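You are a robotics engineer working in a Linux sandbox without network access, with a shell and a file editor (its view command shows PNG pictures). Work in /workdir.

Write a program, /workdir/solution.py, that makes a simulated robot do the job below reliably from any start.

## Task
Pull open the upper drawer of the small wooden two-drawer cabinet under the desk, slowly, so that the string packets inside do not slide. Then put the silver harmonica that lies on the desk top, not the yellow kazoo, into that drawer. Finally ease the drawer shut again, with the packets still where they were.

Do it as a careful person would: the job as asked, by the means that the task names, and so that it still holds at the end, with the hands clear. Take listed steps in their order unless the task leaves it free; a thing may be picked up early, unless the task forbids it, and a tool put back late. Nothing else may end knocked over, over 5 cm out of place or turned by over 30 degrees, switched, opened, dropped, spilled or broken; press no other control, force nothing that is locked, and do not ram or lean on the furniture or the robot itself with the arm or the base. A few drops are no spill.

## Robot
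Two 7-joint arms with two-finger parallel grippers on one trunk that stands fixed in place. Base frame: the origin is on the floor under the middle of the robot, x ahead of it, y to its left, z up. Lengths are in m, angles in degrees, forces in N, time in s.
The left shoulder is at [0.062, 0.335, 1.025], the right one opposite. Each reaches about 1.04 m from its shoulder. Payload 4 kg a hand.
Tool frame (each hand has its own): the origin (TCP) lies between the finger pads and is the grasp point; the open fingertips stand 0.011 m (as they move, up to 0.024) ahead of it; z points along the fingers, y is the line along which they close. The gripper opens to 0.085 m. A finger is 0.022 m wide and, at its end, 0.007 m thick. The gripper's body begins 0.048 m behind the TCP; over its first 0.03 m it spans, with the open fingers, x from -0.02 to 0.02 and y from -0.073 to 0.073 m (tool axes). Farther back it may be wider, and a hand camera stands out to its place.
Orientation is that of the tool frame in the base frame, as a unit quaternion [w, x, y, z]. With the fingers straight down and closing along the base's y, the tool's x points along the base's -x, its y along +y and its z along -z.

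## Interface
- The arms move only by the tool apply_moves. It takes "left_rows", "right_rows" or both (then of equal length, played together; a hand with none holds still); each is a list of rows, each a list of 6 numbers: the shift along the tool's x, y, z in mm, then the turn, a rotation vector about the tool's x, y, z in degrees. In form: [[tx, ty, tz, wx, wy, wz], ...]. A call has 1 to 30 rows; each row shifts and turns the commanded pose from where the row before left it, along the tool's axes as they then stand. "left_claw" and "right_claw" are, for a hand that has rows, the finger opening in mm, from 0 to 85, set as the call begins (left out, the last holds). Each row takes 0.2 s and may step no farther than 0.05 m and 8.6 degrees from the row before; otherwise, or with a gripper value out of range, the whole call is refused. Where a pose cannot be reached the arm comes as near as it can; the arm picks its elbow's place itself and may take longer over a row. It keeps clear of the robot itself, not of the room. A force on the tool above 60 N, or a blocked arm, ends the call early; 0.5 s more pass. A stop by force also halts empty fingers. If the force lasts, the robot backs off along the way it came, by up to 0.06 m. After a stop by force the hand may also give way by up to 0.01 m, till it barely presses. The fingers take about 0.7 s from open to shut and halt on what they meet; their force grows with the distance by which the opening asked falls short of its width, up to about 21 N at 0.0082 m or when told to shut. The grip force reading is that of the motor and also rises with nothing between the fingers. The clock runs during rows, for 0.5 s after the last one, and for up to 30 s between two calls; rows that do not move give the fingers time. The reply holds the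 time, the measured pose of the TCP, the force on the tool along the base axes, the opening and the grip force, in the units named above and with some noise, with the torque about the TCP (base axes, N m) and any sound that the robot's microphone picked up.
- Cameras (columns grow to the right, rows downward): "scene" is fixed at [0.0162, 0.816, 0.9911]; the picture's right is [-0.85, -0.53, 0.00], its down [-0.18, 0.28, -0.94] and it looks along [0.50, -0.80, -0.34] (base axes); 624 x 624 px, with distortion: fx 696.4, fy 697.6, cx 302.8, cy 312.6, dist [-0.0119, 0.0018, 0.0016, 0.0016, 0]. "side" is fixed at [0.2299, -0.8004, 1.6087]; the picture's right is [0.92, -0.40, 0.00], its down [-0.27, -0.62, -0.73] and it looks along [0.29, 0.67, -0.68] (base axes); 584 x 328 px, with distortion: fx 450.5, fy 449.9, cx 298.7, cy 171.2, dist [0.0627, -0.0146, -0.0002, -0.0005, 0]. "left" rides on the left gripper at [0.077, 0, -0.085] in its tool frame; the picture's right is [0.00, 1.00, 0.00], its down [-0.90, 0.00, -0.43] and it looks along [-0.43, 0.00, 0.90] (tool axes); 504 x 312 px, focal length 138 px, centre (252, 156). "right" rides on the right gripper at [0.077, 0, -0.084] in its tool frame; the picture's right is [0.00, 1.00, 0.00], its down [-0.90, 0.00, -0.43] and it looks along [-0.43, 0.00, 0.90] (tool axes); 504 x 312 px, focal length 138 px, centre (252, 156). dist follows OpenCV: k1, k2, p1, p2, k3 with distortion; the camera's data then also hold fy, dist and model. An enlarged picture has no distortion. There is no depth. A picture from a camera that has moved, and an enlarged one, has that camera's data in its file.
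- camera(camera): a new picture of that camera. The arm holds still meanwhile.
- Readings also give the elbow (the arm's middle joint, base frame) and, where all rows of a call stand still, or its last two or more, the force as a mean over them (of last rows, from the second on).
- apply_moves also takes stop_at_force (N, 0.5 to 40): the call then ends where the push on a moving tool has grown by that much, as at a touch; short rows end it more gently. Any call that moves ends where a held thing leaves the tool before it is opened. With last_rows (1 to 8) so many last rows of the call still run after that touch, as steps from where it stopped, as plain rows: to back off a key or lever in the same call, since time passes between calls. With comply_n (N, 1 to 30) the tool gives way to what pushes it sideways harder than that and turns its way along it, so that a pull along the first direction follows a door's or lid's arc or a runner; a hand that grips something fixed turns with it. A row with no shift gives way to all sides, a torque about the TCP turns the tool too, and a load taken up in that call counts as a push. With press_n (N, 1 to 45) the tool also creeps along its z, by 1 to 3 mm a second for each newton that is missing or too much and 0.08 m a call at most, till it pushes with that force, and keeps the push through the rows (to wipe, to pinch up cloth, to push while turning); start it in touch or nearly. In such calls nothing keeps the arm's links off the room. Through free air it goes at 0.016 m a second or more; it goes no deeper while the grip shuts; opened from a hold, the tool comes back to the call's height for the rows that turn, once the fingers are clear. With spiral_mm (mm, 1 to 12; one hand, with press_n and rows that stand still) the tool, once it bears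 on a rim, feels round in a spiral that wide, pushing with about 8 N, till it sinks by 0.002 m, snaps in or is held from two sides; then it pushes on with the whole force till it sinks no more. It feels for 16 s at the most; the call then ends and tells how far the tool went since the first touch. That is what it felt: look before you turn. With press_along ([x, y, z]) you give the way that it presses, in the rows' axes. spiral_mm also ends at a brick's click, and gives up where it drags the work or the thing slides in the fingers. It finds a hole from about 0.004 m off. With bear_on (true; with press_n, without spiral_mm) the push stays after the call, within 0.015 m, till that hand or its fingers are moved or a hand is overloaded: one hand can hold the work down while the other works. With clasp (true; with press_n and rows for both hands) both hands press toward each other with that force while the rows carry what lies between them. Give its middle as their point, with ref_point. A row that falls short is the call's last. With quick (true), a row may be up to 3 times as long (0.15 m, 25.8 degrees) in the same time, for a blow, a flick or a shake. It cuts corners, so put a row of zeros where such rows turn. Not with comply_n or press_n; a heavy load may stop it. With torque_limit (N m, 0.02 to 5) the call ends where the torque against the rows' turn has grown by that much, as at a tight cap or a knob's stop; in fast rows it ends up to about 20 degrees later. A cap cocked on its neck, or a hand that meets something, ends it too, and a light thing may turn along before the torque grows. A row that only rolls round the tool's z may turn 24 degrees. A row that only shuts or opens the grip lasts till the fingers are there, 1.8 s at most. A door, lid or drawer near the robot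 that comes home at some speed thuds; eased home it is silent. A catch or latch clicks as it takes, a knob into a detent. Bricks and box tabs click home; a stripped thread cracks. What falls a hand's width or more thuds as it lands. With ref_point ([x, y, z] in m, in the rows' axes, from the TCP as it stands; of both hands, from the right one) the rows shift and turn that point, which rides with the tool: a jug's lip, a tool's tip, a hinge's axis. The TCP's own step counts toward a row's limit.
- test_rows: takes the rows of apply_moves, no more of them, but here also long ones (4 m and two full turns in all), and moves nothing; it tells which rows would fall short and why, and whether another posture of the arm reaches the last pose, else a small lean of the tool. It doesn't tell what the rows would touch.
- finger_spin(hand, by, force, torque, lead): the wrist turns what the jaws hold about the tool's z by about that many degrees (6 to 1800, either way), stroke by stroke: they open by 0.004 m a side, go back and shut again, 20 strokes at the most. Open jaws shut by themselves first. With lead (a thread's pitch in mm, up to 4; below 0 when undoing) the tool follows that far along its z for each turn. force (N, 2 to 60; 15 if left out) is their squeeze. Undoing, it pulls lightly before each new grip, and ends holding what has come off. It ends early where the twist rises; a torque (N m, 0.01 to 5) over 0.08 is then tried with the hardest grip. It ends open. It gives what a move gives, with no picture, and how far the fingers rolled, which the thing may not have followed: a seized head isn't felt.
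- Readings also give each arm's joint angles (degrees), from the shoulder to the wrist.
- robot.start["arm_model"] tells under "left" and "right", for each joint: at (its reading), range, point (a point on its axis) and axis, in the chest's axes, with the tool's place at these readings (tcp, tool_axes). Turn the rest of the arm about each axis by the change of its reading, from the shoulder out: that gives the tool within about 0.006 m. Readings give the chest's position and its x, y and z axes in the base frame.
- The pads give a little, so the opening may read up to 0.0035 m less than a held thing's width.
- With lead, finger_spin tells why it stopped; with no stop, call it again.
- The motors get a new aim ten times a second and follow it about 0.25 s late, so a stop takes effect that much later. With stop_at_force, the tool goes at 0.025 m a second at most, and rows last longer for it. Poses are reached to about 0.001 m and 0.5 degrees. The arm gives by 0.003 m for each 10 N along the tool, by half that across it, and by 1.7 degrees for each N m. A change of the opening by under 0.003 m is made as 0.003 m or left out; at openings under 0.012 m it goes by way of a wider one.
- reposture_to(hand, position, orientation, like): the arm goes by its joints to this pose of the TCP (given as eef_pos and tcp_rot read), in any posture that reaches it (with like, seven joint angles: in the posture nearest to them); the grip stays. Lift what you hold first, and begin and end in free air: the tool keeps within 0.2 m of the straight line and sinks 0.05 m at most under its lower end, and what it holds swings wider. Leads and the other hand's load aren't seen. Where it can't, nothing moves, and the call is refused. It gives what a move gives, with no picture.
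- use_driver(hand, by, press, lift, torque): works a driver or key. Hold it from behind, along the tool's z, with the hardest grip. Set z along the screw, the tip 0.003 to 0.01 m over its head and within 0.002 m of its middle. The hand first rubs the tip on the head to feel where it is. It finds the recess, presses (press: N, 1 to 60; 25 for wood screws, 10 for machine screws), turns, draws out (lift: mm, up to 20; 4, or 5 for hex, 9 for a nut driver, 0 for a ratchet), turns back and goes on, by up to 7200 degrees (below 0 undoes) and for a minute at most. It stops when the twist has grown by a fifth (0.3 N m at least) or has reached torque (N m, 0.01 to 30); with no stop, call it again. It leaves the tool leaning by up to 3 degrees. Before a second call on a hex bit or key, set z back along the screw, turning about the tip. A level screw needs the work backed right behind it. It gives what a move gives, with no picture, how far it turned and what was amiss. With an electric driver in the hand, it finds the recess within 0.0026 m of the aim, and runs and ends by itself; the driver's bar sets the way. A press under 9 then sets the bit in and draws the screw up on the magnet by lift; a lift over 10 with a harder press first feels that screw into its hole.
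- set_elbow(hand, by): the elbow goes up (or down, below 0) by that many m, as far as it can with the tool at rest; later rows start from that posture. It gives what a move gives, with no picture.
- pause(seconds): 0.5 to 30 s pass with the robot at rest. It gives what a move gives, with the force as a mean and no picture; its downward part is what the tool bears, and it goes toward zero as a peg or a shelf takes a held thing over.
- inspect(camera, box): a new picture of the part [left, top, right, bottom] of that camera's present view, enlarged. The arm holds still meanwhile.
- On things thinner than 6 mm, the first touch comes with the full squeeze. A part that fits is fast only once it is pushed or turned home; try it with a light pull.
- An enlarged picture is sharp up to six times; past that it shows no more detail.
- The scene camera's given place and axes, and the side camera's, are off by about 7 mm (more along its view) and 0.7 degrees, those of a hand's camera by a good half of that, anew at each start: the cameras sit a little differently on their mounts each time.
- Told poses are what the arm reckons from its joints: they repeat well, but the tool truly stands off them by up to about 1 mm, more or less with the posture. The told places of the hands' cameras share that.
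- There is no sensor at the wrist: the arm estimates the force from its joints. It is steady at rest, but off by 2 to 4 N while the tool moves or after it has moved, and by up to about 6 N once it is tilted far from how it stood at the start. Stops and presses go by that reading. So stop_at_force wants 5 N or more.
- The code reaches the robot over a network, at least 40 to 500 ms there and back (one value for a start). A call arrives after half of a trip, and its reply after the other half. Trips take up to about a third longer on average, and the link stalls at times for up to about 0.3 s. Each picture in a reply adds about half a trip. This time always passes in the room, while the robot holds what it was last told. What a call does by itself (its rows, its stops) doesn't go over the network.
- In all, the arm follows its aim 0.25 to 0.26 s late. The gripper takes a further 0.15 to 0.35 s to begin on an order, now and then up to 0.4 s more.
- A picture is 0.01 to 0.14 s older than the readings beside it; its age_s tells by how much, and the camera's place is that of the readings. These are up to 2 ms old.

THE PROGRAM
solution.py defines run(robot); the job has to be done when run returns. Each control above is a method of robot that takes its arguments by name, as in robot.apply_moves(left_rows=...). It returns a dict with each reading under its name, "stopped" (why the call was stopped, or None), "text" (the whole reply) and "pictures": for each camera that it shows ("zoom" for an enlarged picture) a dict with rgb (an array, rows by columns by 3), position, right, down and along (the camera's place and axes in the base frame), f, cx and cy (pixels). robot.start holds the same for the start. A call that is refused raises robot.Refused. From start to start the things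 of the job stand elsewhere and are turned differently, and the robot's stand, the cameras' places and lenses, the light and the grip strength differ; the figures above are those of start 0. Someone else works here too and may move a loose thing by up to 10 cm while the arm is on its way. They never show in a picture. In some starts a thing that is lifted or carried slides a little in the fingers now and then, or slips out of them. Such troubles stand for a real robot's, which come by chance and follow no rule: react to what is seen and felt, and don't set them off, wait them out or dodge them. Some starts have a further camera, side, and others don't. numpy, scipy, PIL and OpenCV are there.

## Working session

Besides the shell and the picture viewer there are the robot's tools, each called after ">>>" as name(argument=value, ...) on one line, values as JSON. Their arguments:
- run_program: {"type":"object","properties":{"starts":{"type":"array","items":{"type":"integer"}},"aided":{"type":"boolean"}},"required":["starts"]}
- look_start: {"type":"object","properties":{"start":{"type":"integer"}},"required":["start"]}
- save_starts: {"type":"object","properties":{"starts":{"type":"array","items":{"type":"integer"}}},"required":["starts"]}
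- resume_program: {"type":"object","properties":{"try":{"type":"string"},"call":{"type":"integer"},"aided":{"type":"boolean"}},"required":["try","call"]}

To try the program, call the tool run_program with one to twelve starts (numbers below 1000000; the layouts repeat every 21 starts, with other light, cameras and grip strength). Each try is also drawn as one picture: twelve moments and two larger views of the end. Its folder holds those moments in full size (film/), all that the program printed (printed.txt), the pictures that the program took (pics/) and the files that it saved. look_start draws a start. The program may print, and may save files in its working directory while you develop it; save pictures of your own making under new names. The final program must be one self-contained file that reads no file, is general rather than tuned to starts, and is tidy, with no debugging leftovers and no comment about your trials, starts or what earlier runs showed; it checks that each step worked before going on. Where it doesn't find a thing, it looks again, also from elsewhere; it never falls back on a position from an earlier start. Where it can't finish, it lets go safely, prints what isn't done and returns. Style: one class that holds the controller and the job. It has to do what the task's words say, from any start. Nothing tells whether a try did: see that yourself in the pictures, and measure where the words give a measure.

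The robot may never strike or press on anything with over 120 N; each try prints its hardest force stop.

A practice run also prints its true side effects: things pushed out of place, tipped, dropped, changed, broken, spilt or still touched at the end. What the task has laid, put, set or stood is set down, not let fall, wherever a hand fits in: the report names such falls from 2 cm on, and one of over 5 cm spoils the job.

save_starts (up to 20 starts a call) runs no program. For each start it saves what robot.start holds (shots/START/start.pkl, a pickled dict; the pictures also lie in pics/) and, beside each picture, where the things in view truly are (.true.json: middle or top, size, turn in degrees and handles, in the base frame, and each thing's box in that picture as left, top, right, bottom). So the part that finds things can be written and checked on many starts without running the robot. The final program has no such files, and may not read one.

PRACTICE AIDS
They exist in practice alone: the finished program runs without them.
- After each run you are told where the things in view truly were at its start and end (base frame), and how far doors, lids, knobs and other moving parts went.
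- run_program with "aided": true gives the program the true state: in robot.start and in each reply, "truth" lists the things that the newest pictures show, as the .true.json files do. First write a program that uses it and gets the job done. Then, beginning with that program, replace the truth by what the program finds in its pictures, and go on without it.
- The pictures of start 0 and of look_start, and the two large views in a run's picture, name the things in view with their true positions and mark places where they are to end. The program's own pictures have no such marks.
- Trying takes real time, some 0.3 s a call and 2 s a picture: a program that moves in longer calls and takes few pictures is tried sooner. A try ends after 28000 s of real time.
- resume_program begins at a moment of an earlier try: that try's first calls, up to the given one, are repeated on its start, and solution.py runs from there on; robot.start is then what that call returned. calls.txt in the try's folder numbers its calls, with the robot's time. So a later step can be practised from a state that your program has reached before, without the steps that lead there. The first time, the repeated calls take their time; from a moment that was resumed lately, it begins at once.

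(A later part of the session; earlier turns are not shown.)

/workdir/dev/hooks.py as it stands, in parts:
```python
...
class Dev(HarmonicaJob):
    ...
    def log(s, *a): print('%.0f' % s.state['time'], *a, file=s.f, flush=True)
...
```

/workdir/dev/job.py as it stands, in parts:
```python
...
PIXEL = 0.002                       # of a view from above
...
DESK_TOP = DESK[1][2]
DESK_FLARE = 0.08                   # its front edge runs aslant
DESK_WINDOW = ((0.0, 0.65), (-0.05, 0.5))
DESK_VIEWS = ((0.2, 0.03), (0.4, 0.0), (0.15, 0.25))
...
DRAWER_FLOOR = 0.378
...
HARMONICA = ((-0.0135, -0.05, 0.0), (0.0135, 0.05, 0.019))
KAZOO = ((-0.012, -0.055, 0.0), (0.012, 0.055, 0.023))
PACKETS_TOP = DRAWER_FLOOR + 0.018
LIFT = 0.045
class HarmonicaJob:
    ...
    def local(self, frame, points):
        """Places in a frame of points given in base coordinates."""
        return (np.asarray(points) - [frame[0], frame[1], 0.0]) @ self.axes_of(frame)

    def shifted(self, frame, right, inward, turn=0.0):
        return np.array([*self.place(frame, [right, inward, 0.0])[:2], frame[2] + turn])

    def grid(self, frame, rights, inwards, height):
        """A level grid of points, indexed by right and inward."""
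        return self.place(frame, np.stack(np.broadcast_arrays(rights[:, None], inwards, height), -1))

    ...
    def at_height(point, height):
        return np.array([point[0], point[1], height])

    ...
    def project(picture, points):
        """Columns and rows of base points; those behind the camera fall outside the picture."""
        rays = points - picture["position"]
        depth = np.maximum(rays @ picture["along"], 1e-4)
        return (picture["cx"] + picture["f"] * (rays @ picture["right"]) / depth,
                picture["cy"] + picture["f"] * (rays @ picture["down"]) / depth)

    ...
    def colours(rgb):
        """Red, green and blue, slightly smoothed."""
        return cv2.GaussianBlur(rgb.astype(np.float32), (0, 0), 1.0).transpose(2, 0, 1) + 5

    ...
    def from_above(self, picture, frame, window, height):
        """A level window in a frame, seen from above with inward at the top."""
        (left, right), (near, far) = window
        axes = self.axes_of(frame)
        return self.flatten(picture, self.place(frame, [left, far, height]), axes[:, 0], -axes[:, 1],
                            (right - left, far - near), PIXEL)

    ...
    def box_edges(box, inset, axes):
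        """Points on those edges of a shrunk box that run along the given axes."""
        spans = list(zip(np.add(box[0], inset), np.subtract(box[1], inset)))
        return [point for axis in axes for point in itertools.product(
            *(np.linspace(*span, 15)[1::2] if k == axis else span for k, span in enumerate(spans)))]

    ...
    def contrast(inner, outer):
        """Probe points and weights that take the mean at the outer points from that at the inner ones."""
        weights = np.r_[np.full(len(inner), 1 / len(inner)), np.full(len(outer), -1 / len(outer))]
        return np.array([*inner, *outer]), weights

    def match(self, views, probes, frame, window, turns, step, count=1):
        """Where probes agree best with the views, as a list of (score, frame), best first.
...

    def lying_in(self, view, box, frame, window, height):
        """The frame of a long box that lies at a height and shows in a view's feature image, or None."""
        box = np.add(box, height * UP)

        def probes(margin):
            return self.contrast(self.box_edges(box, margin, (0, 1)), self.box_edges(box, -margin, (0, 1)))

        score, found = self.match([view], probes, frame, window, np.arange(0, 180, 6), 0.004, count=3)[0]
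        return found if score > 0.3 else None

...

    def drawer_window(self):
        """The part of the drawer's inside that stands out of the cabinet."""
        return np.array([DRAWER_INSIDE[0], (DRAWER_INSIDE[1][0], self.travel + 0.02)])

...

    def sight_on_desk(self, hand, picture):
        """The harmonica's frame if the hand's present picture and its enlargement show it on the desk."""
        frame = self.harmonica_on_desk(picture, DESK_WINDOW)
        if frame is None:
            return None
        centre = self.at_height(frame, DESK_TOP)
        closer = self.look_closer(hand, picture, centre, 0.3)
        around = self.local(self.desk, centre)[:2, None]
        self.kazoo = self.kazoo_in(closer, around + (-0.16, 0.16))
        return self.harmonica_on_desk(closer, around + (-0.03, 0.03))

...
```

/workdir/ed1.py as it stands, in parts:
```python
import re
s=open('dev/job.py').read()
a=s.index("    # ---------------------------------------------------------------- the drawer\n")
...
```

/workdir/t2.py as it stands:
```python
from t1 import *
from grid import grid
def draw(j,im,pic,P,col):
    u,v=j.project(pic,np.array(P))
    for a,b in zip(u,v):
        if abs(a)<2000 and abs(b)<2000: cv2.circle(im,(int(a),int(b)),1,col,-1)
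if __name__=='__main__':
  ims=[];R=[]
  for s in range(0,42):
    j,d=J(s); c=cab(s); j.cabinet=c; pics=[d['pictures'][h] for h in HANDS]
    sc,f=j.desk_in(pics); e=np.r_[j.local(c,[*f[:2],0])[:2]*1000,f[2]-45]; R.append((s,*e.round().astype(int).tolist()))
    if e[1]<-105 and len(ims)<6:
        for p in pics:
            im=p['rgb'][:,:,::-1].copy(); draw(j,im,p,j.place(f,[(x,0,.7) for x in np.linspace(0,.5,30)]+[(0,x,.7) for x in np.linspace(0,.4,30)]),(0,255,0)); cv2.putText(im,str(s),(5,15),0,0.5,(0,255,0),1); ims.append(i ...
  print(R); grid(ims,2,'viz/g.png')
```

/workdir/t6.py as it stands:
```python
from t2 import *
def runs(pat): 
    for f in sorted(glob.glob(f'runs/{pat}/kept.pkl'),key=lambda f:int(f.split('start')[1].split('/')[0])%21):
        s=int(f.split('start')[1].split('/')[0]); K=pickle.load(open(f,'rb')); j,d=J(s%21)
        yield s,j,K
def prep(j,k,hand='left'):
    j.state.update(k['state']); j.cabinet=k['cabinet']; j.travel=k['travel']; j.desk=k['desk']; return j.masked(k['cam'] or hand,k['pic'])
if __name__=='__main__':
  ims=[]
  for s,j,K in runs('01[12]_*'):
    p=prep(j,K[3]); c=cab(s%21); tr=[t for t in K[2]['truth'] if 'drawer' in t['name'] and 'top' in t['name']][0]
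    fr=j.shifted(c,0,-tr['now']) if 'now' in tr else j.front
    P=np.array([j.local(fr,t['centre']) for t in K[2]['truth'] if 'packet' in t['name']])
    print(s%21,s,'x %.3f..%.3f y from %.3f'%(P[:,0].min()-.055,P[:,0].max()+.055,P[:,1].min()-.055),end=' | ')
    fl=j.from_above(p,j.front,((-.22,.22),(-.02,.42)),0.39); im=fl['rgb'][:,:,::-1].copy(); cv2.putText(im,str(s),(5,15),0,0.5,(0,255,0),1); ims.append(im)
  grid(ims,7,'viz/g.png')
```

>>> run_program(starts=[0,1,7,9,6,2], aided=true)

```text
start 0: the program ran to its end; ended at 172 s after 59 calls; force stops 0; side effects: none; picture: runs/013_start0/film.png
truly, at the start (base frame, m): top pedestal drawer middle [0.786, 0.322, 0.411], slid to 0.0 (shut 0.0, open 0.38); harmonica middle [0.934, 0.029, 0.709], turned -159.0 degrees; kazoo middle [0.951, -0.046, 0.711], turned -45.0 degrees
truly, at the end (base frame, m): top pedestal drawer middle [0.786, 0.322, 0.411], slid to 0.0 (shut 0.0, open 0.38); harmonica middle [0.759, 0.275, 0.387], turned 136.0 degrees; string packet middle [0.779, 0.426, 0.393], turned -45.0 degrees; string packet middle [0.871, 0.334, 0.393], turned -43.0 degrees; string packet middle [0.871, 0.518, 0.393], turned -47.0 degrees; string packet middle [0.963, 0.426, 0.393], turned -47.0 degrees; drawer lock thumb turn middle [0.784, 0.065, 0.495], turned to -0.0 degrees (shut 0.0, open 90.0)
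truly, parts that move: top pedestal drawer slides from 0 (shut) to 380 (open) mm: 0 at the start, 0 to 360.9 on the way, 0 at the end; drawer lock thumb turn turns from 0 (shut) to 90 (open) degrees: -0 at the start, -0 to -0 on the way, -0 at the end; bottom pedestal drawer slides from 0 (shut) to 380 (open) mm: 0 at the start, 0 to 0 on the way, 0 at the end
Done: the harmonica lies in the drawer and the drawer is shut.
t=171 []

start 1: the program ran to its end; ended at 151 s after 53 calls; force stops 0; side effects: none; picture: runs/013_start1/film.png
truly, at the start (base frame, m): top pedestal drawer middle [0.892, 0.357, 0.411], slid to 0.0 (shut 0.0, open 0.38); harmonica middle [0.939, 0.17, 0.709], turned 153.0 degrees
truly, at the end (base frame, m): top pedestal drawer middle [0.892, 0.357, 0.411], slid to -0.0 (shut 0.0, open 0.38); harmonica middle [0.827, 0.466, 0.387], turned -104.0 degrees; string packet middle [0.836, 0.31, 0.393], turned -45.0 degrees; string packet middle [0.928, 0.218, 0.393], turned -43.0 degrees; string packet middle [0.928, 0.402, 0.393], turned -47.0 degrees; string packet middle [1.02, 0.31, 0.393], turned -47.0 degrees; drawer lock thumb turn middle [0.89, 0.101, 0.495], turned to -0.0 degrees (shut 0.0, open 90.0); string packet middle [0.836, 0.31, 0.387], turned -48.0 degrees; string packet middle [0.928, 0.218, 0.387], turned -44.0 degrees; string packet middle [0.927, 0.219, 0.381], turned -48.0 degrees
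truly, parts that move: top pedestal drawer slides from 0 (shut) to 380 (open) mm: 0 at the start, 0 to 361.1 on the way, -0 at the end; drawer lock thumb turn turns from 0 (shut) to 90 (open) degrees: -0 at the start, -0 to -0 on the way, -0 at the end; bottom pedestal drawer slides from 0 (shut) to 380 (open) mm: 0 at the start, 0 to 0 on the way, 0 at the end
Done: the harmonica lies in the drawer and the drawer is shut.
t=151 []

start 7: the program ran to its end; ended at 148 s after 53 calls; force stops 0; side effects: none; picture: runs/013_start7/film.png
truly, at the start (base frame, m): top pedestal drawer middle [0.786, 0.322, 0.411], slid to 0.0 (shut 0.0, open 0.38); harmonica middle [0.847, 0.072, 0.709], turned -31.0 degrees
truly, at the end (base frame, m): top pedestal drawer middle [0.786, 0.322, 0.411], slid to -0.0 (shut 0.0, open 0.38); harmonica middle [0.852, 0.432, 0.387], turned -19.0 degrees; string packet middle [0.658, 0.305, 0.393], turned -45.0 degrees; string packet middle [0.75, 0.213, 0.393], turned -43.0 degrees; string packet middle [0.75, 0.397, 0.393], turned -47.0 degrees; string packet middle [0.842, 0.305, 0.393], turned -47.0 degrees; drawer lock thumb turn middle [0.784, 0.065, 0.495], turned to -0.0 degrees (shut 0.0, open 90.0); string packet middle [0.75, 0.213, 0.387], turned -44.0 degrees; string packet middle [0.75, 0.213, 0.381], turned -48.0 degrees; string packet middle [0.658, 0.305, 0.387], turned -48.0 degrees
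truly, parts that move: top pedestal drawer slides from 0 (shut) to 380 (open) mm: 0 at the start, 0 to 360.9 on the way, -0 at the end; drawer lock thumb turn turns from 0 (shut) to 90 (open) degrees: -0 at the start, -0 to -0 on the way, -0 at the end; bottom pedestal drawer slides from 0 (shut) to 380 (open) mm: 0 at the start, 0 to 0 on the way, 0 at the end
Done: the harmonica lies in the drawer and the drawer is shut.
t=148 []

start 9: the program ran to its end; ended at 171 s after 65 calls; force stops 0; side effects: none; picture: runs/013_start9/film.png
truly, at the start (base frame, m): top pedestal drawer middle [0.822, 0.286, 0.411], slid to 0.0 (shut 0.0, open 0.38); harmonica middle [0.863, 0.021, 0.709], turned 49.0 degrees
truly, at the end (base frame, m): top pedestal drawer middle [0.822, 0.286, 0.411], slid to 0.0 (shut 0.0, open 0.38); harmonica middle [0.762, 0.182, 0.387], turned -74.0 degrees; string packet middle [0.754, 0.331, 0.393], turned -45.0 degrees; string packet middle [0.846, 0.239, 0.393], turned -43.0 degrees; string packet middle [0.846, 0.422, 0.393], turned -47.0 degrees; string packet middle [0.938, 0.331, 0.393], turned -47.0 degrees; drawer lock thumb turn middle [0.819, 0.03, 0.495], turned to -0.0 degrees (shut 0.0, open 90.0); string packet middle [0.846, 0.239, 0.387], turned -44.0 degrees; string packet middle [0.846, 0.239, 0.381], turned -49.0 degrees; string packet middle [0.754, 0.331, 0.387], turned -48.0 degrees
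truly, parts that move: top pedestal drawer slides from 0 (shut) to 380 (open) mm: 0 at the start, 0 to 362.5 on the way, 0 at the end; drawer lock thumb turn turns from 0 (shut) to 90 (open) degrees: -0 at the start, -0 to -0 on the way, -0 at the end; bottom pedestal drawer slides from 0 (shut) to 380 (open) mm: 0 at the start, 0 to 0 on the way, 0 at the end
Done: the harmonica lies in the drawer and the drawer is shut.
t=171 []

start 6: the program ran to its end; ended at 178 s after 64 calls; force stops 0; side effects: none; picture: runs/013_start6/film.png
truly, at the start (base frame, m): top pedestal drawer middle [0.822, 0.286, 0.411], slid to 0.0 (shut 0.0, open 0.38); harmonica middle [0.948, 0.006, 0.709], turned -98.0 degrees
truly, at the end (base frame, m): top pedestal drawer middle [0.822, 0.286, 0.411], slid to -0.0 (shut 0.0, open 0.38); harmonica middle [0.748, 0.397, 0.387], turned 77.0 degrees; string packet middle [0.758, 0.246, 0.393], turned -45.0 degrees; string packet middle [0.85, 0.154, 0.393], turned -43.0 degrees; string packet middle [0.85, 0.338, 0.393], turned -47.0 degrees; string packet middle [0.942, 0.246, 0.393], turned -47.0 degrees; drawer lock thumb turn middle [0.819, 0.03, 0.495], turned to -0.0 degrees (shut 0.0, open 90.0); string packet middle [0.758, 0.246, 0.387], turned -48.0 degrees; string packet middle [0.85, 0.154, 0.387], turned -44.0 degrees; string packet middle [0.85, 0.154, 0.381], turned -49.0 degrees
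truly, parts that move: top pedestal drawer slides from 0 (shut) to 380 (open) mm: 0 at the start, 0 to 360.3 on the way, -0 at the end; drawer lock thumb turn turns from 0 (shut) to 90 (open) degrees: -0 at the start, -0 to -0 on the way, -0 at the end; bottom pedestal drawer slides from 0 (shut) to 380 (open) mm: 0 at the start, 0 to 0 on the way, 0 at the end
Done: the harmonica lies in the drawer and the drawer is shut.
t=178 ['drag left']

start 2: the program ran to its end; ended at 188 s after 70 calls; force stops 0; side effects: none; picture: runs/013_start2/film.png
truly, at the start (base frame, m): top pedestal drawer middle [0.857, 0.392, 0.411], slid to 0.0 (shut 0.0, open 0.38); harmonica middle [0.952, -0.052, 0.709], turned -33.0 degrees
truly, at the end (base frame, m): top pedestal drawer middle [0.857, 0.392, 0.411], slid to -0.0 (shut 0.0, open 0.38); harmonica middle [0.822, 0.353, 0.387], turned -45.0 degrees; string packet middle [0.849, 0.496, 0.393], turned -45.0 degrees; string packet middle [0.941, 0.404, 0.393], turned -43.0 degrees; string packet middle [0.941, 0.588, 0.393], turned -47.0 degrees; string packet middle [1.033, 0.496, 0.393], turned -47.0 degrees; drawer lock thumb turn middle [0.854, 0.136, 0.495], turned to -0.0 degrees (shut 0.0, open 90.0)
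truly, parts that move: top pedestal drawer slides from 0 (shut) to 380 (open) mm: 0 at the start, 0 to 361 on the way, -0 at the end; drawer lock thumb turn turns from 0 (shut) to 90 (open) degrees: -0 at the start, -0 to -0 on the way, -0 at the end; bottom pedestal drawer slides from 0 (shut) to 380 (open) mm: 0 at the start, 0 to 0 on the way, 0 at the end
Done: the harmonica lies in the drawer and the drawer is shut.
t=187 ['drag left']
```

```bash
cd /workdir && cat runs/013_start9/log.txt | cut -c1-175; echo; grep -h -E "see (harm|kaz)|plan|SOUND|packets" runs/013_start{0,1,7,6,2}/log.txt | cut -c1-150
```

```text
0  see cabinets_in pic -1 [0.81, 0.74, 0.36, 0.35]  err [ -3. -10.] 0.9
0  see front_in pic 0 [0.5]  err [-0. -6.] 0.9
0  see front_in pic 1 [0.04]  err [178. 577.] 82.5
12 L find_cabinet swung at 458 234 950 miss 0 F 0 -1 0 w85 q 16 7 -4 125 20 25 -36 e 11 32 144 
22 R find_cabinet swung at 459 -235 949 miss 1 F -2 3 1 w85 q 19 7 -1 125 20 25 -35 e 11 -32 144 
22  see cabinets_in pic 3 [0.78, 0.68, 0.45, 0.39]  err [-6. -4.] 2.9
22  see front_in pic 4 [0.73]  err [-12.   7.] 2.9
26 L park swung at -243 2 950 miss 0 F -1 0 0 w85 q -3 11 -2 120 0 24 2 e -52 -24 143 
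33 R take_handle  at -1 -198 600 miss 2 F 1 2 3 w85 q 31 82 0 109 10 -66 -85 e -1 -40 108 
33 R take_handle swung at -1 -198 600 miss 2 F 1 2 3 w85 q 31 82 0 109 10 -66 -85 e -1 -40 108 
36 R take_handle  at -6 -92 508 miss 1 F 0 0 0 w36 q 35 94 -1 79 7 -48 -86 e -3 -39 99 
36  see front_in pic 5 [0.75] [13. -5.] err [1. 2.] 2.9
38 R take_handle  at 9 -73 491 miss 1 F 1 3 0 w36 q 34 97 -1 72 9 -44 -87 e -3 -39 97 
41 R take_handle  at 13 -42 469 miss 1 F 0 0 -1 w36 q 34 101 -1 61 10 -37 -89 e -3 -40 94 
43 R take_handle  at 13 -41 469 miss 20 F 0 0 0 w36 q 34 101 -1 61 10 -37 -88 e -3 -40 94 STOP the force on the tool changed by as much
44 R take_handle  at 14 -44 469 miss 1 F 2 3 1 w36 q 34 101 -1 62 10 -38 -89 e -3 -40 94 
46 R take_handle fingers at 13 -44 469 miss 0 F 2 3 0 w10 q 34 101 -2 62 10 -38 -89 e -3 -40 94 
50 R slide_drawer  at 12 -67 469 miss 3 F 5 6 0 w10 q 33 100 -2 67 10 -42 -88 e -2 -40 95 
65 R slide_drawer  at -6 -405 470 miss 18 F 1 10 -2 w10 q 22 113 -1 114 9 -102 -74 e 4 -45 85 
68 L survey swung at -120 -201 900 miss 1 F -2 -1 1 w85 q 24 20 0 120 -29 19 47 e -45 -27 142 
70 L look_into_drawer  at -121 -200 774 miss 1 F -1 -2 0 w85 q 8 40 -22 126 -32 -8 56 e -36 -16 134 
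73 L look_over_desk  at -1 -60 901 miss 1 F -1 -2 0 w85 q 13 33 -10 109 -42 -6 45 e -38 -20 137 
73  see desk_in pic 8 [0.55] [ 30. -91.] 
73  packets [array([-0.142,  0.109,  0.104,  0.5  ])] travel 0.3608312629867004 cabinet [ 0.693  0.154 44.933]
73  see harmonica_on_desk pic 9 [0.62, 0.62, 0.26] [213.  22.] err [-4. -2.] 1 true [214.  26. 709.] 49 tilt 0
73  see kazoo_in pic 10 [0.3, 0.27, 0.16] [375.  36.] err [-3. -5.] 16 true [373.  42. 711.] -45 tilt 0
73  see harmonica_on_desk pic 10 [0.48, 0.48] [212.  22.] err [-5. -2.] 2 true [214.  26. 709.] 49 tilt 0
73  plan ('pitch', 46, 'open', 0.081, 'skew', -28)
78 L transfer  at 184 -48 786 miss 1 F -1 -2 0 w85 q 59 90 89 46 -59 56 -46 e -17 -42 101 
78  see harmonica_on_desk pic 11 [0.5, 0.49, 0.21] [214.  20.] err [-4. -4.] 2 true [214.  26. 709.] 49 tilt 0
78  see kazoo_in pic 12 [0.34, 0.31, 0.19] [378.  38.] err [ 1. -6.] 12 true [373.  42. 711.] -45 tilt 0
78  see harmonica_on_desk pic 12 [0.49, 0.49, 0.25] [214.  20.] err [-5. -4.] 2 true [214.  26. 709.] 49 tilt 0
78  plan ('pitch', 46, 'open', 0.081, 'skew', -28)
82 L grip  at 212 16 772 miss 1 F 0 0 -2 w81 q 46 91 90 27 -57 58 -52 e -16 -33 100 
85 L grip  at 211 15 727 miss 0 F -2 -1 -1 w81 q 46 95 89 25 -56 56 -56 e -16 -32 98 
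88 L grip fingers at 211 15 728 miss 0 F 0 -1 3 w27 q 46 95 89 25 -56 56 -56 e -16 -32 98 
91 L lift  at 212 15 772 miss 1 F -1 -1 0 w27 q 47 92 91 28 -58 58 -52 e -16 -33 100 
94 L lift  at 80 -32 776 miss 1 F -1 -2 0 w27 q 13 56 -13 95 -27 -16 34 e -29 -14 126 
99 L lay_down  at 18 -288 775 miss 1 F -1 -2 -1 w27 q -1 60 -42 110 12 -8 47 e -33 -6 123 
103 L lay_down  at 18 -289 535 miss 1 F -1 -1 0 w27 q 1 93 -36 94 24 -20 55 e -28 -3 100 
113 L lay_down  at 19 -288 410 miss 11 F -1 -2 1 w27 q -1 111 -39 76 36 -15 56 e -31 -4 87 STOP the force on the tool changed by as much
114 L lay_down fingers at 18 -288 410 miss 0 F -2 -2 0 w27 q -1 111 -39 76 36 -14 56 e -31 -4 87 
117 L lay_down fingers at 18 -288 410 miss 0 F -2 -2 0 w36 q -1 111 -39 76 36 -14 56 e -31 -4 87 
119 L withdraw  at 18 -288 455 miss 1 F -2 -2 0 w36 q 0 104 -36 84 31 -18 55 e -29 -3 92 
124 L withdraw  at 18 -288 775 miss 0 F -2 -2 1 w36 q -1 60 -41 110 15 -9 44 e -33 -6 123 
126 L look_into_drawer  at -120 -200 776 miss 1 F -1 -2 0 w85 q 12 39 -17 126 -8 -8 30 e -36 -18 135 
126  see harmonica_in_drawer pic 14 [0.27, 0.24, 0.23] [ -11. -301.] err [-33.  23.] -64 true [  29. -293.  387.] -74 tilt 0
126  see harmonica_on_desk pic 15 [0.03, 0.03, 0.02] [ 60. -62.] err [186. 142.] -14 true [  29. -293.  387.] -74 tilt 0
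130 L look_over_desk  at 1 -60 899 miss 2 F -1 -2 1 w85 q 18 33 -3 108 -19 -3 20 e -37 -22 137 
130  see harmonica_on_desk pic 16 [0.26, 0.26, 0.24] [649. -91.] err [ 581. -296.] -69 true [  29. -293.  387.] -74 tilt 0
133 L look_over_desk  at 191 -68 901 miss 1 F -2 -2 -1 w85 q 32 51 11 70 -25 19 19 e -26 -25 128 
133  see harmonica_on_desk pic 17 [0.27, 0.25, 0.22] [646. -90.] err [ 580. -294.] -63 true [  29. -293.  387.] -74 tilt 0
137 L look_over_desk  at -23 115 900 miss 1 F -1 -2 0 w85 q 7 40 2 94 -24 4 24 e -37 -16 134 
137  see harmonica_on_desk pic 18 [0.24, 0.22, 0.21] [625. -86.] err [ 567. -275.] -37 true [  29. -293.  387.] -74 tilt 0
140 L park swung at -259 -4 950 miss 0 F 1 -1 -1 w85 q -1 11 0 120 -2 24 2 e -52 -27 143 
154 R slide_drawer  at -1 -62 469 miss 1 F -6 -2 1 w10 q 31 101 -13 67 -7 -44 -64 e -1 -39 94 
162   SOUND heard: thud
162 R slide_drawer  at -1 -36 469 miss 12 F -1 1 1 w10 q 32 102 -14 61 -8 -39 -63 e -1 -39 93 STOP the force on the tool changed by as much
164 R release_handle fingers at 2 -36 469 miss 0 F 2 1 -1 w36 q 32 102 -14 61 -9 -39 -63 e -1 -39 93 
167 R release_handle  at -7 -72 496 miss 1 F 5 2 -2 w36 q 31 97 -14 74 -8 -48 -64 e 0 -39 97 
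171 R release_handle  at 1 -200 600 miss 1 F 1 1 -2 w36 q 25 84 -14 111 -4 -69 -66 e 4 -40 107 
171  see front_in pic 19 [0.59] [-3.  9.] err [-0.  8.] -0.1

68  packets [array([-0.126,  0.198,  0.116,  0.5  ])] travel 0.3602248903686552 cabinet [ 0.654  0.192 45.101]
68  see harmonica_on_desk pic 5 [0.51, 0.51, 0.28] [318.  88.] err [7. 1.] -0 true [313.  82. 709.] -159 tilt 0
68  see kazoo_in pic 6 [0.34, 0.32, 0.17] [394.  49.] err [17. -5.] 3 true [378.  41. 711.] -45 tilt 0
68  see harmonica_on_desk pic 6 [0.51, 0.51, 0.31] [315.  85.] err [3. 1.] 1 true [313.  82. 709.] -159 tilt 0
68  plan ('pitch', 42, 'open', 0.075, 'skew', -16)
74  see harmonica_on_desk pic 7 [0.56, 0.36, 0.31] [313.  86.] err [2. 3.] 0 true [313.  82. 709.] -159 tilt 0
74  see kazoo_in pic 8 [0.49, 0.43, 0.27] [375.  47.] err [1. 7.] -1 true [378.  41. 711.] -45 tilt 0
74  see harmonica_on_desk pic 8 [0.51, 0.51, 0.33] [313.  86.] err [2. 3.] 1 true [313.  82. 709.] -159 tilt 0
74  plan ('pitch', 42, 'open', 0.075, 'skew', -16)
123  see harmonica_in_drawer pic 10 [0.27, 0.23, 0.2] [  11. -215.] err [ 5. 12.] 16 true [  15. -227.  387.] 136 tilt 0
123  see harmonica_on_desk pic 11 [0.08, 0.07, 0.04] [ 74. -33.] err [179.  97.] -2 true [  15. -227.  387.] 136 tilt 0
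128  see harmonica_on_desk pic 12 [0.29, 0.29, 0.27] [676. -91.] err [ 564. -370.] 79 true [  15. -227.  387.] 136 tilt 0
131  see harmonica_on_desk pic 13 [0.29, 0.29, 0.28] [672. -91.] err [ 562. -367.] 82 true [  15. -227.  387.] 136 tilt 0
135  see harmonica_on_desk pic 14 [0.27, 0.26, 0.23] [ 617. -107.] err [ 511. -339.] -16 true [  15. -227.  387.] 136 tilt 0
63  packets [array([-0.07 ,  0.054,  0.174,  0.296])] travel 0.3601832113982515 cabinet [ 0.763  0.225 45.045]
63  see harmonica_on_desk pic 5 [0.58, 0.27, 0.27] [156.  80.] err [-9.  1.] 2 true [163.  85. 709.] 153 tilt 0
63  see kazoo_in pic 6 [0.17, 0.12, 0.12] [318.  20.] err [-55.  25.] 84 true [374.  41. 711.] -45 tilt 0
63  see harmonica_on_desk pic 6 [0.59, 0.21, 0.16] [158.  81.] err [-7.  0.] -1 true [163.  85. 709.] 153 tilt 0
63  plan ('pitch', 54, 'open', 0.067, 'skew', 0)
67  see harmonica_on_desk pic 7 [0.87, 0.33, 0.3] [160.  84.] err [-4.  1.] -0 true [163.  85. 709.] 153 tilt 0
67  see kazoo_in pic 8 [0.12, 0.11, 0.07] [261.  -0.] err [-110.   51.] 83 true [374.  41. 711.] -45 tilt 0
67  see harmonica_on_desk pic 8 [0.88, 0.31, 0.28] [160.  83.] err [-4.  1.] -0 true [163.  85. 709.] 153 tilt 0
67  plan ('pitch', 54, 'open', 0.067, 'skew', 0)
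115  see harmonica_in_drawer pic 10 [0.33, 0.27, 0.17] [-134. -152.] err [-11.   1.] 8 true [-125. -145.  387.] -104 tilt 0
142   SOUND heard: thud
64  packets [array([-0.138,  0.028,  0.106,  0.27 ])] travel 0.3598221463039059 cabinet [ 0.659  0.188 44.989]
64  see harmonica_on_desk pic 5 [0.62, 0.27, 0.22] [216.  52.] err [1. 0.] -2 true [215.  51. 709.] -31 tilt 0
64  see kazoo_in pic 6 [0.3, 0.29, 0.16] [363.  39.] err [-8.  5.] 1 true [372.  41. 711.] -45 tilt 0
64  see harmonica_on_desk pic 6 [0.46, 0.23, 0.18] [213.  51.] err [-1.  2.] -3 true [215.  51. 709.] -31 tilt 0
64  plan ('pitch', 54, 'open', 0.067, 'skew', 0)
68  see harmonica_on_desk pic 7 [0.8, 0.36, 0.31] [214.  52.] err [0. 2.] 0 true [215.  51. 709.] -31 tilt 0
68  see kazoo_in pic 8 [0.25, 0.21, 0.16] [371.  44.] err [1. 3.] -9 true [372.  41. 711.] -45 tilt 0
68  see harmonica_on_desk pic 8 [0.56, 0.27, 0.24] [213.  54.] err [0. 4.] 0 true [215.  51. 709.] -31 tilt 0
68  plan ('pitch', 54, 'open', 0.067, 'skew', 0)
111  see harmonica_in_drawer pic 10 [0.35, 0.23, 0.19] [-31. -58.] err [-1. -8.] 5 true [-36. -52. 387.] -19 tilt 0
140   SOUND heard: thud
64  packets [array([-0.068,  0.058,  0.178,  0.302])] travel 0.3596515639769833 cabinet [ 0.686  0.159 45.034]
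64  see harmonica_on_desk pic 5 [0.54, 0.35, 0.28] [289.  81.] err [0. 6.] -2 true [294.  76. 709.] -98 tilt 0
64  see kazoo_in pic 6 [0.32, 0.32, 0.23] [367.  43.] err [-10.  11.] 2 true [382.  42. 711.] -45 tilt 0
64  see harmonica_on_desk pic 6 [0.53, 0.53, 0.22] [288.  79.] err [-2.  6.] -2 true [294.  76. 709.] -98 tilt 0
64  plan None
68  see harmonica_on_desk pic 7 [0.48, 0.36, 0.2] [293.  80.] err [2. 3.] 0 true [294.  76. 709.] -98 tilt 0
68  see kazoo_in pic 8 [0.37, 0.32, 0.25] [374.  45.] err [-3.  8.] 1 true [382.  42. 711.] -45 tilt 0
68  see harmonica_on_desk pic 8 [0.47, 0.47, 0.26] [288.  77.] err [-3.  4.] -6 true [294.  76. 709.] -98 tilt 0
87  see harmonica_on_desk pic 9 [0.44, 0.28, 0.25] [168.  22.] err [3. 3.] 1 true [168.  18. 709.] -94 tilt 0
87  see kazoo_in pic 10 [0.17, 0.02, 0.02] [321.  -1.] err [-73.  13.] -84 true [382.  42. 711.] -45 tilt 0
87  see harmonica_on_desk pic 10 [0.43, 0.43, 0.24] [160.  15.] err [-7.  4.] 0 true [168.  18. 709.] -94 tilt 0
87  plan ('pitch', 54, 'open', 0.075, 'skew', 16)
91  see harmonica_on_desk pic 11 [0.5, 0.27, 0.26] [169.  20.] err [3. 1.] -1 true [168.  18. 709.] -94 tilt 0
91  see kazoo_in pic 12 [0.18, 0.08, 0.05] [322.  84.] err [-12.  72.] 80 true [382.  42. 711.] -45 tilt 0
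91  see harmonica_on_desk pic 12 [0.51, 0.26, 0.18] [171.  23.] err [5. 2.] 4 true [168.  18. 709.] -94 tilt 0
91  plan ('pitch', 54, 'open', 0.075, 'skew', 16)
142  see harmonica_in_drawer pic 14 [0.33, 0.26, 0.23] [-130. -156.] err [-10.  -2.] 11 true [-125. -148.  387.] 77 tilt 0
67  packets [array([-0.136,  0.19 ,  0.106,  0.5  ])] travel 0.36046734559951293 cabinet [ 0.726  0.262 45.045]
67  see harmonica_on_desk pic 5 [0.65, 0.27, 0.27] [386. -63.] err [ 3. -3.] 1 true [382. -63. 709.] -33 tilt 0
67  see kazoo_in pic 6 [0.32, 0.31, 0.22] [387.  40.] err [ 6. -8.] 3 true [377.  41. 711.] -45 tilt 0
67  see harmonica_on_desk pic 6 [0.61, 0.31, 0.3] [378. -65.] err [-4.  1.] 2 true [382. -63. 709.] -33 tilt 0
67  plan None
72  see harmonica_on_desk pic 7 [0.77, 0.3, 0.3] [378. -65.] err [-4.  1.] 1 true [382. -63. 709.] -33 tilt 0
72  see kazoo_in pic 8 [0.47, 0.42, 0.35] [ 388. -107.] err [ -97. -112.] 86 true [377.  41. 711.] -45 tilt 0
72  see harmonica_on_desk pic 8 [0.61, 0.33, 0.29] [377. -67.] err [-6.  1.] 2 true [382. -63. 709.] -33 tilt 0
91  see harmonica_on_desk pic 9 [0.73, 0.38, 0.31] [244. -21.] err [-5.  1.] 0 true [248. -18. 709.] -33 tilt 0
91  see kazoo_in pic 10 [0.24, 0.22, 0.21] [387.  42.] err [ 8. -7.] -0 true [377.  41. 711.] -45 tilt 0
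91  see harmonica_on_desk pic 10 [0.53, 0.27, 0.26] [243. -21.] err [-5.  2.] -2 true [248. -18. 709.] -33 tilt 0
91  plan ('pitch', 54, 'open', 0.067, 'skew', 0)
94  see harmonica_on_desk pic 11 [0.86, 0.34, 0.32] [246. -19.] err [-2.  1.] 0 true [248. -18. 709.] -33 tilt 0
94  see kazoo_in pic 12 [0.28, 0.28, 0.19] [387.  41.] err [ 7. -7.] -1 true [377.  41. 711.] -45 tilt 0
94  see harmonica_on_desk pic 12 [0.56, 0.27, 0.25] [244. -17.] err [-2.  3.] 1 true [248. -18. 709.] -33 tilt 0
94  plan ('pitch', 54, 'open', 0.067, 'skew', 0)
141  see harmonica_in_drawer pic 14 [0.26, 0.23, 0.14] [  -2. -242.] err [-13.  -5.] -5 true [   3. -229.  387.] -45 tilt 0
141  see harmonica_on_desk pic 15 [0.04, 0.04, 0.03] [87. 38.] err [249. 129.] 86 true [   3. -229.  387.] -45 tilt 0
145  see harmonica_on_desk pic 16 [0.27, 0.27, 0.2] [665. -91.] err [ 566. -370.] 85 true [   3. -229.  387.] -45 tilt 0
148  see harmonica_on_desk pic 17 [0.28, 0.28, 0.21] [664. -90.] err [ 566. -369.] 83 true [   3. -229.  387.] -45 tilt 0
151  see harmonica_on_desk pic 18 [0.17, 0.15, 0.14] [416.  81.] err [512. -72.] 70 true [   3. -229.  387.] -45 tilt 0
179   SOUND heard: thud
```

```bash
cd /workdir && grep -l thud runs/*/calls.txt | head -30; tail -12 runs/013_start9/calls.txt | cut -c1-260; cat > t12.py <<'E'
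from t6 import *
ims=[]
for s,j,K in runs('013_*'):
    D=[k for k in K if k['control']=='inspect' and 'look_into_drawer' in k['by']]
    a=prep(j,D[0]); b=prep(j,D[-1]); w=j.drawer_window()+(-0.03,0.03)
    now,before=(j.from_above(v,j.front,w,DRAWER_FLOOR) for v in (b,a))
    change=np.log(j.colours(now['rgb'])/j.colours(before['rgb'])); change=np.abs(change-np.median(change,axis=(1,2),keepdims=True)).max(0)
    ims.append(np.vstack([before['rgb'][:,:,::-1],now['rgb'][:,:,::-1],np.repeat(np.uint8(255*np.clip(change/0.4,0,1))[...,None],3,2)]))
grid(ims,6,'viz/g.png',1.2)
E
python3 t12.py
```

```text
54 136.7 s apply_moves
55 136.9 s camera
56 139.5 s reposture_to
57 144.3 s apply_moves
58 149.2 s apply_moves
59 154.1 s apply_moves
60 158.7 s apply_moves
61 161.9 s apply_moves
62 164.4 s apply_moves
63 167.2 s apply_moves
64 170.7 s apply_moves
65 170.9 s camera
```

View /workdir/viz/g.png

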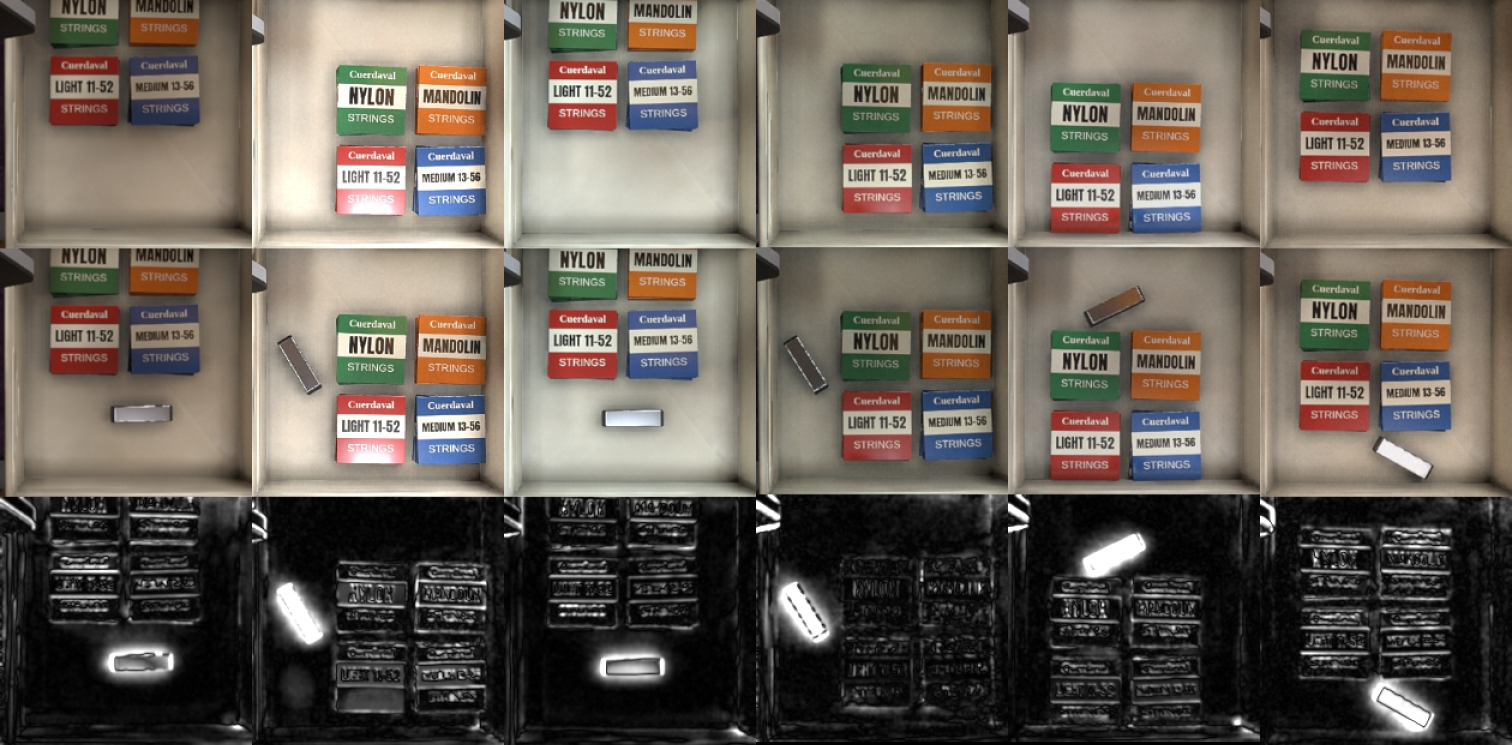

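```bash
cd /workdir && cat > t13.py <<'E'
from t6 import *
def change_in(j,picture,window):
    now,before=(j.from_above(v,j.front,window,DRAWER_FLOOR) for v in (picture,j.drawer_view))
    a,b=(np.log(j.colours(v['rgb'])) for v in (now,before))
    a-=np.median(a-b,axis=(1,2),keepdims=True)
    return now,np.maximum(a-ndimage.maximum_filter(b,(1,5,5)),ndimage.minimum_filter(b,(1,5,5))-a).max(0)
for s,j,K in runs('013_*'):
    D=[k for k in K if k['control']=='inspect' and 'look_into_drawer' in k['by']]
    j.drawer_view=prep(j,D[0]); b=prep(j,D[-1]); w=j.drawer_window(); t=[t for t in D[-1]['truth'] if 'harm' in t['name']][0]
    now,ch=change_in(j,b,w+(-.06,.06)); out='%2d'%s
    for sc,g in((.3,0),(.3,.003),(.2,.005),(.3,.005),(.2,.007)):
        box=np.add(HARMONICA,[[-g,-g,DRAWER_FLOOR],[g,g,DRAWER_FLOOR]])
        pr=lambda m:j.contrast(j.box_edges(box,m,(0,1)),j.box_edges(box,-m-0.005,(0,1)))
        r=j.match([(now,np.clip(ch/sc,0,1)*now['clear'])],pr,j.front,w,np.arange(0,180,6),.004,count=8); f=r[0][1]
        far=max([x[0] for x in r if np.linalg.norm(x[1][:2]-f[:2])>.07],default=0)
        out+=' | %.2f/%.2f %s %.0f'%(r[0][0],far,np.rint((f[:2]-t['centre'][:2])*1e3).astype(int),(f[2]-t['yaw']+90)%180-90)
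    print(out)
ims=[]
for s,j,K in runs('013_*'):
    for k in K:
        if k['control']=='inspect' and 'sight_on_desk' in k['by'] and len(ims)<16 and s in(0,1,2,6,9):
            ims.append(k['pic']['rgb'][:,:,::-1].copy()); cv2.putText(ims[-1],str(s),(5,15),0,0.5,(0,255,0),1)
print(ims[0].shape); grid(ims,4,'viz/g.png',0.6)
E
python3 t13.py
```

```text
 0 | 0.43/0.07 [7 7] 10 | 0.53/0.08 [ 9 -1] -3 | 0.54/0.12 [9 2] -1 | 0.61/0.11 [ 6 -2] 2 | 0.61/0.11 [6 1] 1
 1 | 0.53/0.19 [1 3] 8 | 0.66/0.18 [-6  2] 2 | 0.61/0.25 [-2  1] 3 | 0.70/0.17 [-5  4] 2 | 0.67/0.34 [-4  3] 2
 2 | 0.42/0.00 [-13  -6] -7 | 0.57/0.11 [1 2] 0 | 0.60/0.10 [-5 -1] 1 | 0.61/0.11 [-5  0] -0 | 0.67/0.07 [-6 -1] 1
 6 | 0.58/0.11 [-9  3] 0 | 0.61/0.10 [-11   2] 1 | 0.56/0.14 [-28  -5] 46 | 0.63/0.10 [-5  4] 8 | 0.62/0.15 [-1  3] 1
 7 | 0.62/0.08 [-5 -5] -3 | 0.74/0.12 [ 0 -2] -1 | 0.71/0.14 [-1 -3] -2 | 0.76/0.09 [ 1 -3] -1 | 0.72/0.15 [ 0 -2] -4
 9 | 0.51/0.06 [-14   3] -17 | 0.55/0.07 [-14   2] -7 | 0.54/0.11 [-16   4] -12 | 0.55/0.07 [-6 -1] -1 | 0.62/0.11 [-8  1] -2
(312, 504, 3)
```

View /workdir/viz/g.png

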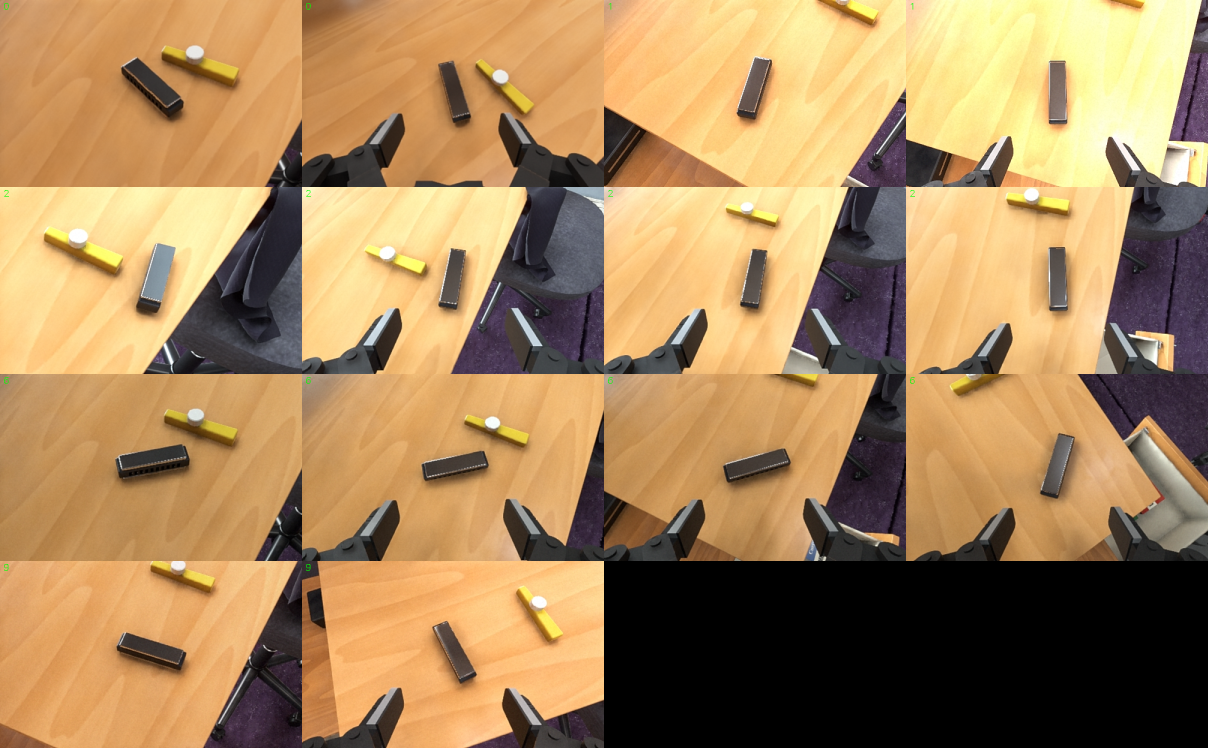

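```bash
cd /workdir && cat > ed2.py <<'E'
s=open('dev/job.py').read()
a=s.index("    def lying_in("); b=s.index("    def drawer_window(")
s=s[:a]+'''    def lying_in(self, view, box, frame, window, height, halo=0.0):
        """The frame of a long box that lies at a height and shows in a view's feature image, or None.

        The halo is how far the feature spreads beyond the box.
        """
        box = np.add(box, [[-halo, -halo, height], [halo, halo, height]])

        def probes(margin):
            return self.contrast(self.box_edges(box, margin, (0, 1)), self.box_edges(box, -margin - halo, (0, 1)))

        score, found = self.match([view], probes, frame, window, np.arange(0, 180, 6), 0.004, count=3)[0]
        return found if score > 0.3 else None

    def against_desk(self, picture, window):
        """A view from above of a window on the desk, its colours, and the colours of the wood around."""
        around = np.add(window, (-0.1, 0.1))
        flat = self.from_above(picture, self.desk, around, DESK_TOP)
        rows, columns = np.indices(flat["clear"].shape)
        right, inward = around[0, 0] + PIXEL * columns, around[1, 1] - PIXEL * rows
        on_desk = (flat["clear"] > 0) & (right > 0.005) & (inward > 0.005 - DESK_FLARE * right)
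        nearest = ndimage.distance_transform_edt(~on_desk, return_distances=False, return_indices=True)
        wood = self.colours(cv2.medianBlur(flat["rgb"][tuple(nearest)], 61))
        return flat, np.where(on_desk, self.colours(flat["rgb"]), wood), wood

    def harmonica_on_desk(self, picture, window):
        """The frame of something of the harmonica's shape that is darker or greyer than the desk, or None."""
        flat, colours, wood = self.against_desk(picture, window)
        bluer = colours[2] / colours[0] - wood[2] / wood[0]
        feature = np.clip((1 - colours[0] / wood[0]) / 0.35 + bluer / 0.3, 0, 1)
        return self.lying_in((flat, feature), HARMONICA, self.desk, window, DESK_TOP)

    def kazoo_in(self, picture, window):
        """The frame of something of the kazoo's shape that is yellower than the desk, or None."""
        flat, colours, wood = self.against_desk(picture, window)
        _, green, blue = np.log(colours / wood)
        feature = np.clip((green - blue) / KS, 0, 1)
        return self.lying_in((flat, feature), KAZOO_BODY, self.desk, window, DESK_TOP, KH)

    def harmonica_in_drawer(self, picture):
        """The frame of something of the harmonica's shape that is new in the drawer, or None."""
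        window = self.drawer_window()
        flats = [self.from_above(view, self.front, window + (-0.06, 0.06), DRAWER_FLOOR) for view in (picture, self.drawer_view)]
        now, before = (np.log(self.colours(flat["rgb"])) for flat in flats)
        now -= np.median(now - before, axis=(1, 2), keepdims=True)
        change = np.maximum(now - ndimage.maximum_filter(before, (1, 5, 5)), ndimage.minimum_filter(before, (1, 5, 5)) - now)
        feature = np.clip(change.max(axis=0) / 0.3, 0, 1) * flats[0]["clear"]
        return self.lying_in((flats[0], feature), HARMONICA, self.front, window, DRAWER_FLOOR, halo=0.005)

'''+s[b:]
s=s.replace('''PACKETS_TOP =''','''KAZOO_BODY = ((-0.009, -0.055, 0.0), (0.009, 0.055, 0.012))
KS, KH = 0.4, 0.0
PACKETS_TOP =''',1)
open('dev/job.py','w').write(s)
E
python3 ed2.py; cat > t14.py <<'E'
from t6 import *
import job
def scored(j):
    sc=[]; m=j.match
    def mm(v,*a,**k):
        k['count']=6; r=m(v,*a,**k); sc.append(r); return r
    j.match=mm; return sc
if __name__=='__main__':
  R={}
  for s,j,K in runs('01[123]_*'):
    sc=scored(j); c=cab(s%21); kz=j.shifted(c,.376,.041); desk=[k['desk'] for k in K if k['desk'] is not None]
    if not desk: continue
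    for i,k in enumerate(K):
        if not(('control' in k and k['control']=='inspect' and 'sight_on_desk' in k['by']) or ('control' not in k and i in(4,5))): continue
        p=prep(j,k); j.desk=desk[0]; u,v=j.project(p,j.at_height(kz,.71)); vis=20<u<484 and 20<v<292
        h=[t for t in k['truth'] if 'harm' in t['name']]
        if not h: continue
        w=j.local(j.desk,h[0]['centre'])[:2,None]+(-.16,.16); kl=j.local(j.desk,j.at_height(kz,0))[:2]; vis=vis and (w[:,0]<kl).all() and (kl<w[:,1]).all()
        for par in((.4,0),(.25,0),(.4,.002),(.25,.002)):
            job.KS,job.KH=par; j.kazoo_in(p,w); r=sc[-1]
            near=[x for x in r if np.linalg.norm(x[1][:2]-kz[:2])<.04]; far=[x[0] for x in r if np.linalg.norm(x[1][:2]-kz[:2])>.08]
            R.setdefault(par,[]).append((s,i,'control' in k,vis,near[0][0] if near else 0,max(far,default=0),np.linalg.norm(near[0][1][:2]-kz[:2])*1e3 if near else 0,abs((near[0][1][2]-45+90)%180-90) if near else 0))
  np.set_printoptions(precision=2,suppress=True,linewidth=200)
  for par,r in R.items():
    r=np.array(r); print(par)
    for z in(0,1):
        q=r[r[:,2]==z]; v=q[q[:,3]==1]; print('  zoom',z,len(v),'true',np.percentile(v[:,4],(0,10,50)),'false',np.percentile(q[:,5],(50,90,100)),'err',np.percentile(v[:,6],(50,100)),np.percentile(v[:,7],(50,100)),'worst',v[v[:,4].argmin(),:2],q[q[:,5].argmax(),:2])
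E
python3 t14.py
```

```text
(0.4, 0)
  zoom 0 13 true [0.43 0.46 0.55] false [0.07 0.16 0.21] err [ 6.9  12.23] [0.9  5.22] worst [15.  4.] [15.  5.]
  zoom 1 10 true [0.55 0.59 0.61] false [0.   0.27 0.3 ] err [3.97 9.97] [0.63 1.82] worst [2. 8.] [0. 8.]
(0.25, 0)
  zoom 0 13 true [0.49 0.54 0.57] false [0.11 0.17 0.24] err [ 7.82 11.51] [1.36 4.94] worst [44.  5.] [16.  5.]
  zoom 1 10 true [0.55 0.57 0.59] false [0.   0.22 0.31] err [4.68 8.99] [1.3  2.64] worst [2. 8.] [1. 8.]
(0.4, 0.002)
  zoom 0 13 true [0.38 0.4  0.48] false [0.08 0.22 0.25] err [ 4.1  12.31] [1.65 6.35] worst [42.  4.] [4. 4.]
  zoom 1 10 true [0.54 0.56 0.64] false [0.03 0.28 0.31] err [ 4.23 12.41] [1.9 3.1] worst [ 2. 10.] [0. 8.]
(0.25, 0.002)
  zoom 0 13 true [0.46 0.48 0.6 ] false [0.11 0.19 0.27] err [ 7.71 10.66] [1.59 3.27] worst [42.  4.] [71.  4.]
  zoom 1 10 true [0.63 0.64 0.67] false [0.   0.3  0.33] err [4.57 9.5 ] [0.37 2.04] worst [2. 6.] [1. 8.]
```

```bash
cd /workdir && sed -i 's/(green - blue) \/ KS/(green - blue) \/ 0.4/; s/DESK_TOP, KH)/DESK_TOP)/; /^KS, KH/d; s/DESK_WINDOW = ((0.0, 0.65), (-0.05, 0.5))/DESK_WINDOW = ((0.0, 0.55), (-0.04, 0.45))/' dev/job.py && cat > solution.py <<'E'
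import numpy as np
from scipy.spatial.transform import Rotation
def run(robot):
    st=robot.start; w,x,y,z=st['right_tcp_rot']; R=Rotation.from_quat([x,y,z,w]).as_matrix(); inw=np.array([.7071,.7071,0]); d=R.T@inw; p0=np.array(st['right_eef_pos'])
    def mv(mm,n,tag,**k):
        o=robot.apply_moves(right_rows=[[*(d*mm/n).tolist(),0,0,0]]*n,**k)
        print(tag,'%.1f'%((np.array(o['right_eef_pos'])-p0)@inw*1e3),'F%.1f'%(np.array(o['right_contact_force'])@inw),'stop' if o['stopped'] else '',[l for l in o['text'].split('\n') if 'heard' in l]); return (np.array(o['right_eef_pos'])-p0)@inw*1e3
    for i in range(10): at=mv(3,5,'step',stop_at_force=12) if i>3 else mv(4.5,4,'s')
    for v in (2,4,6,10,20):
        at=mv(-12,5,'out'); at=mv(v*.2*min(30,int(18/v/.2)),min(30,int(18/v/.2)),'v%d'%v,stop_at_force=12)
E
```

```text
(no output)
```

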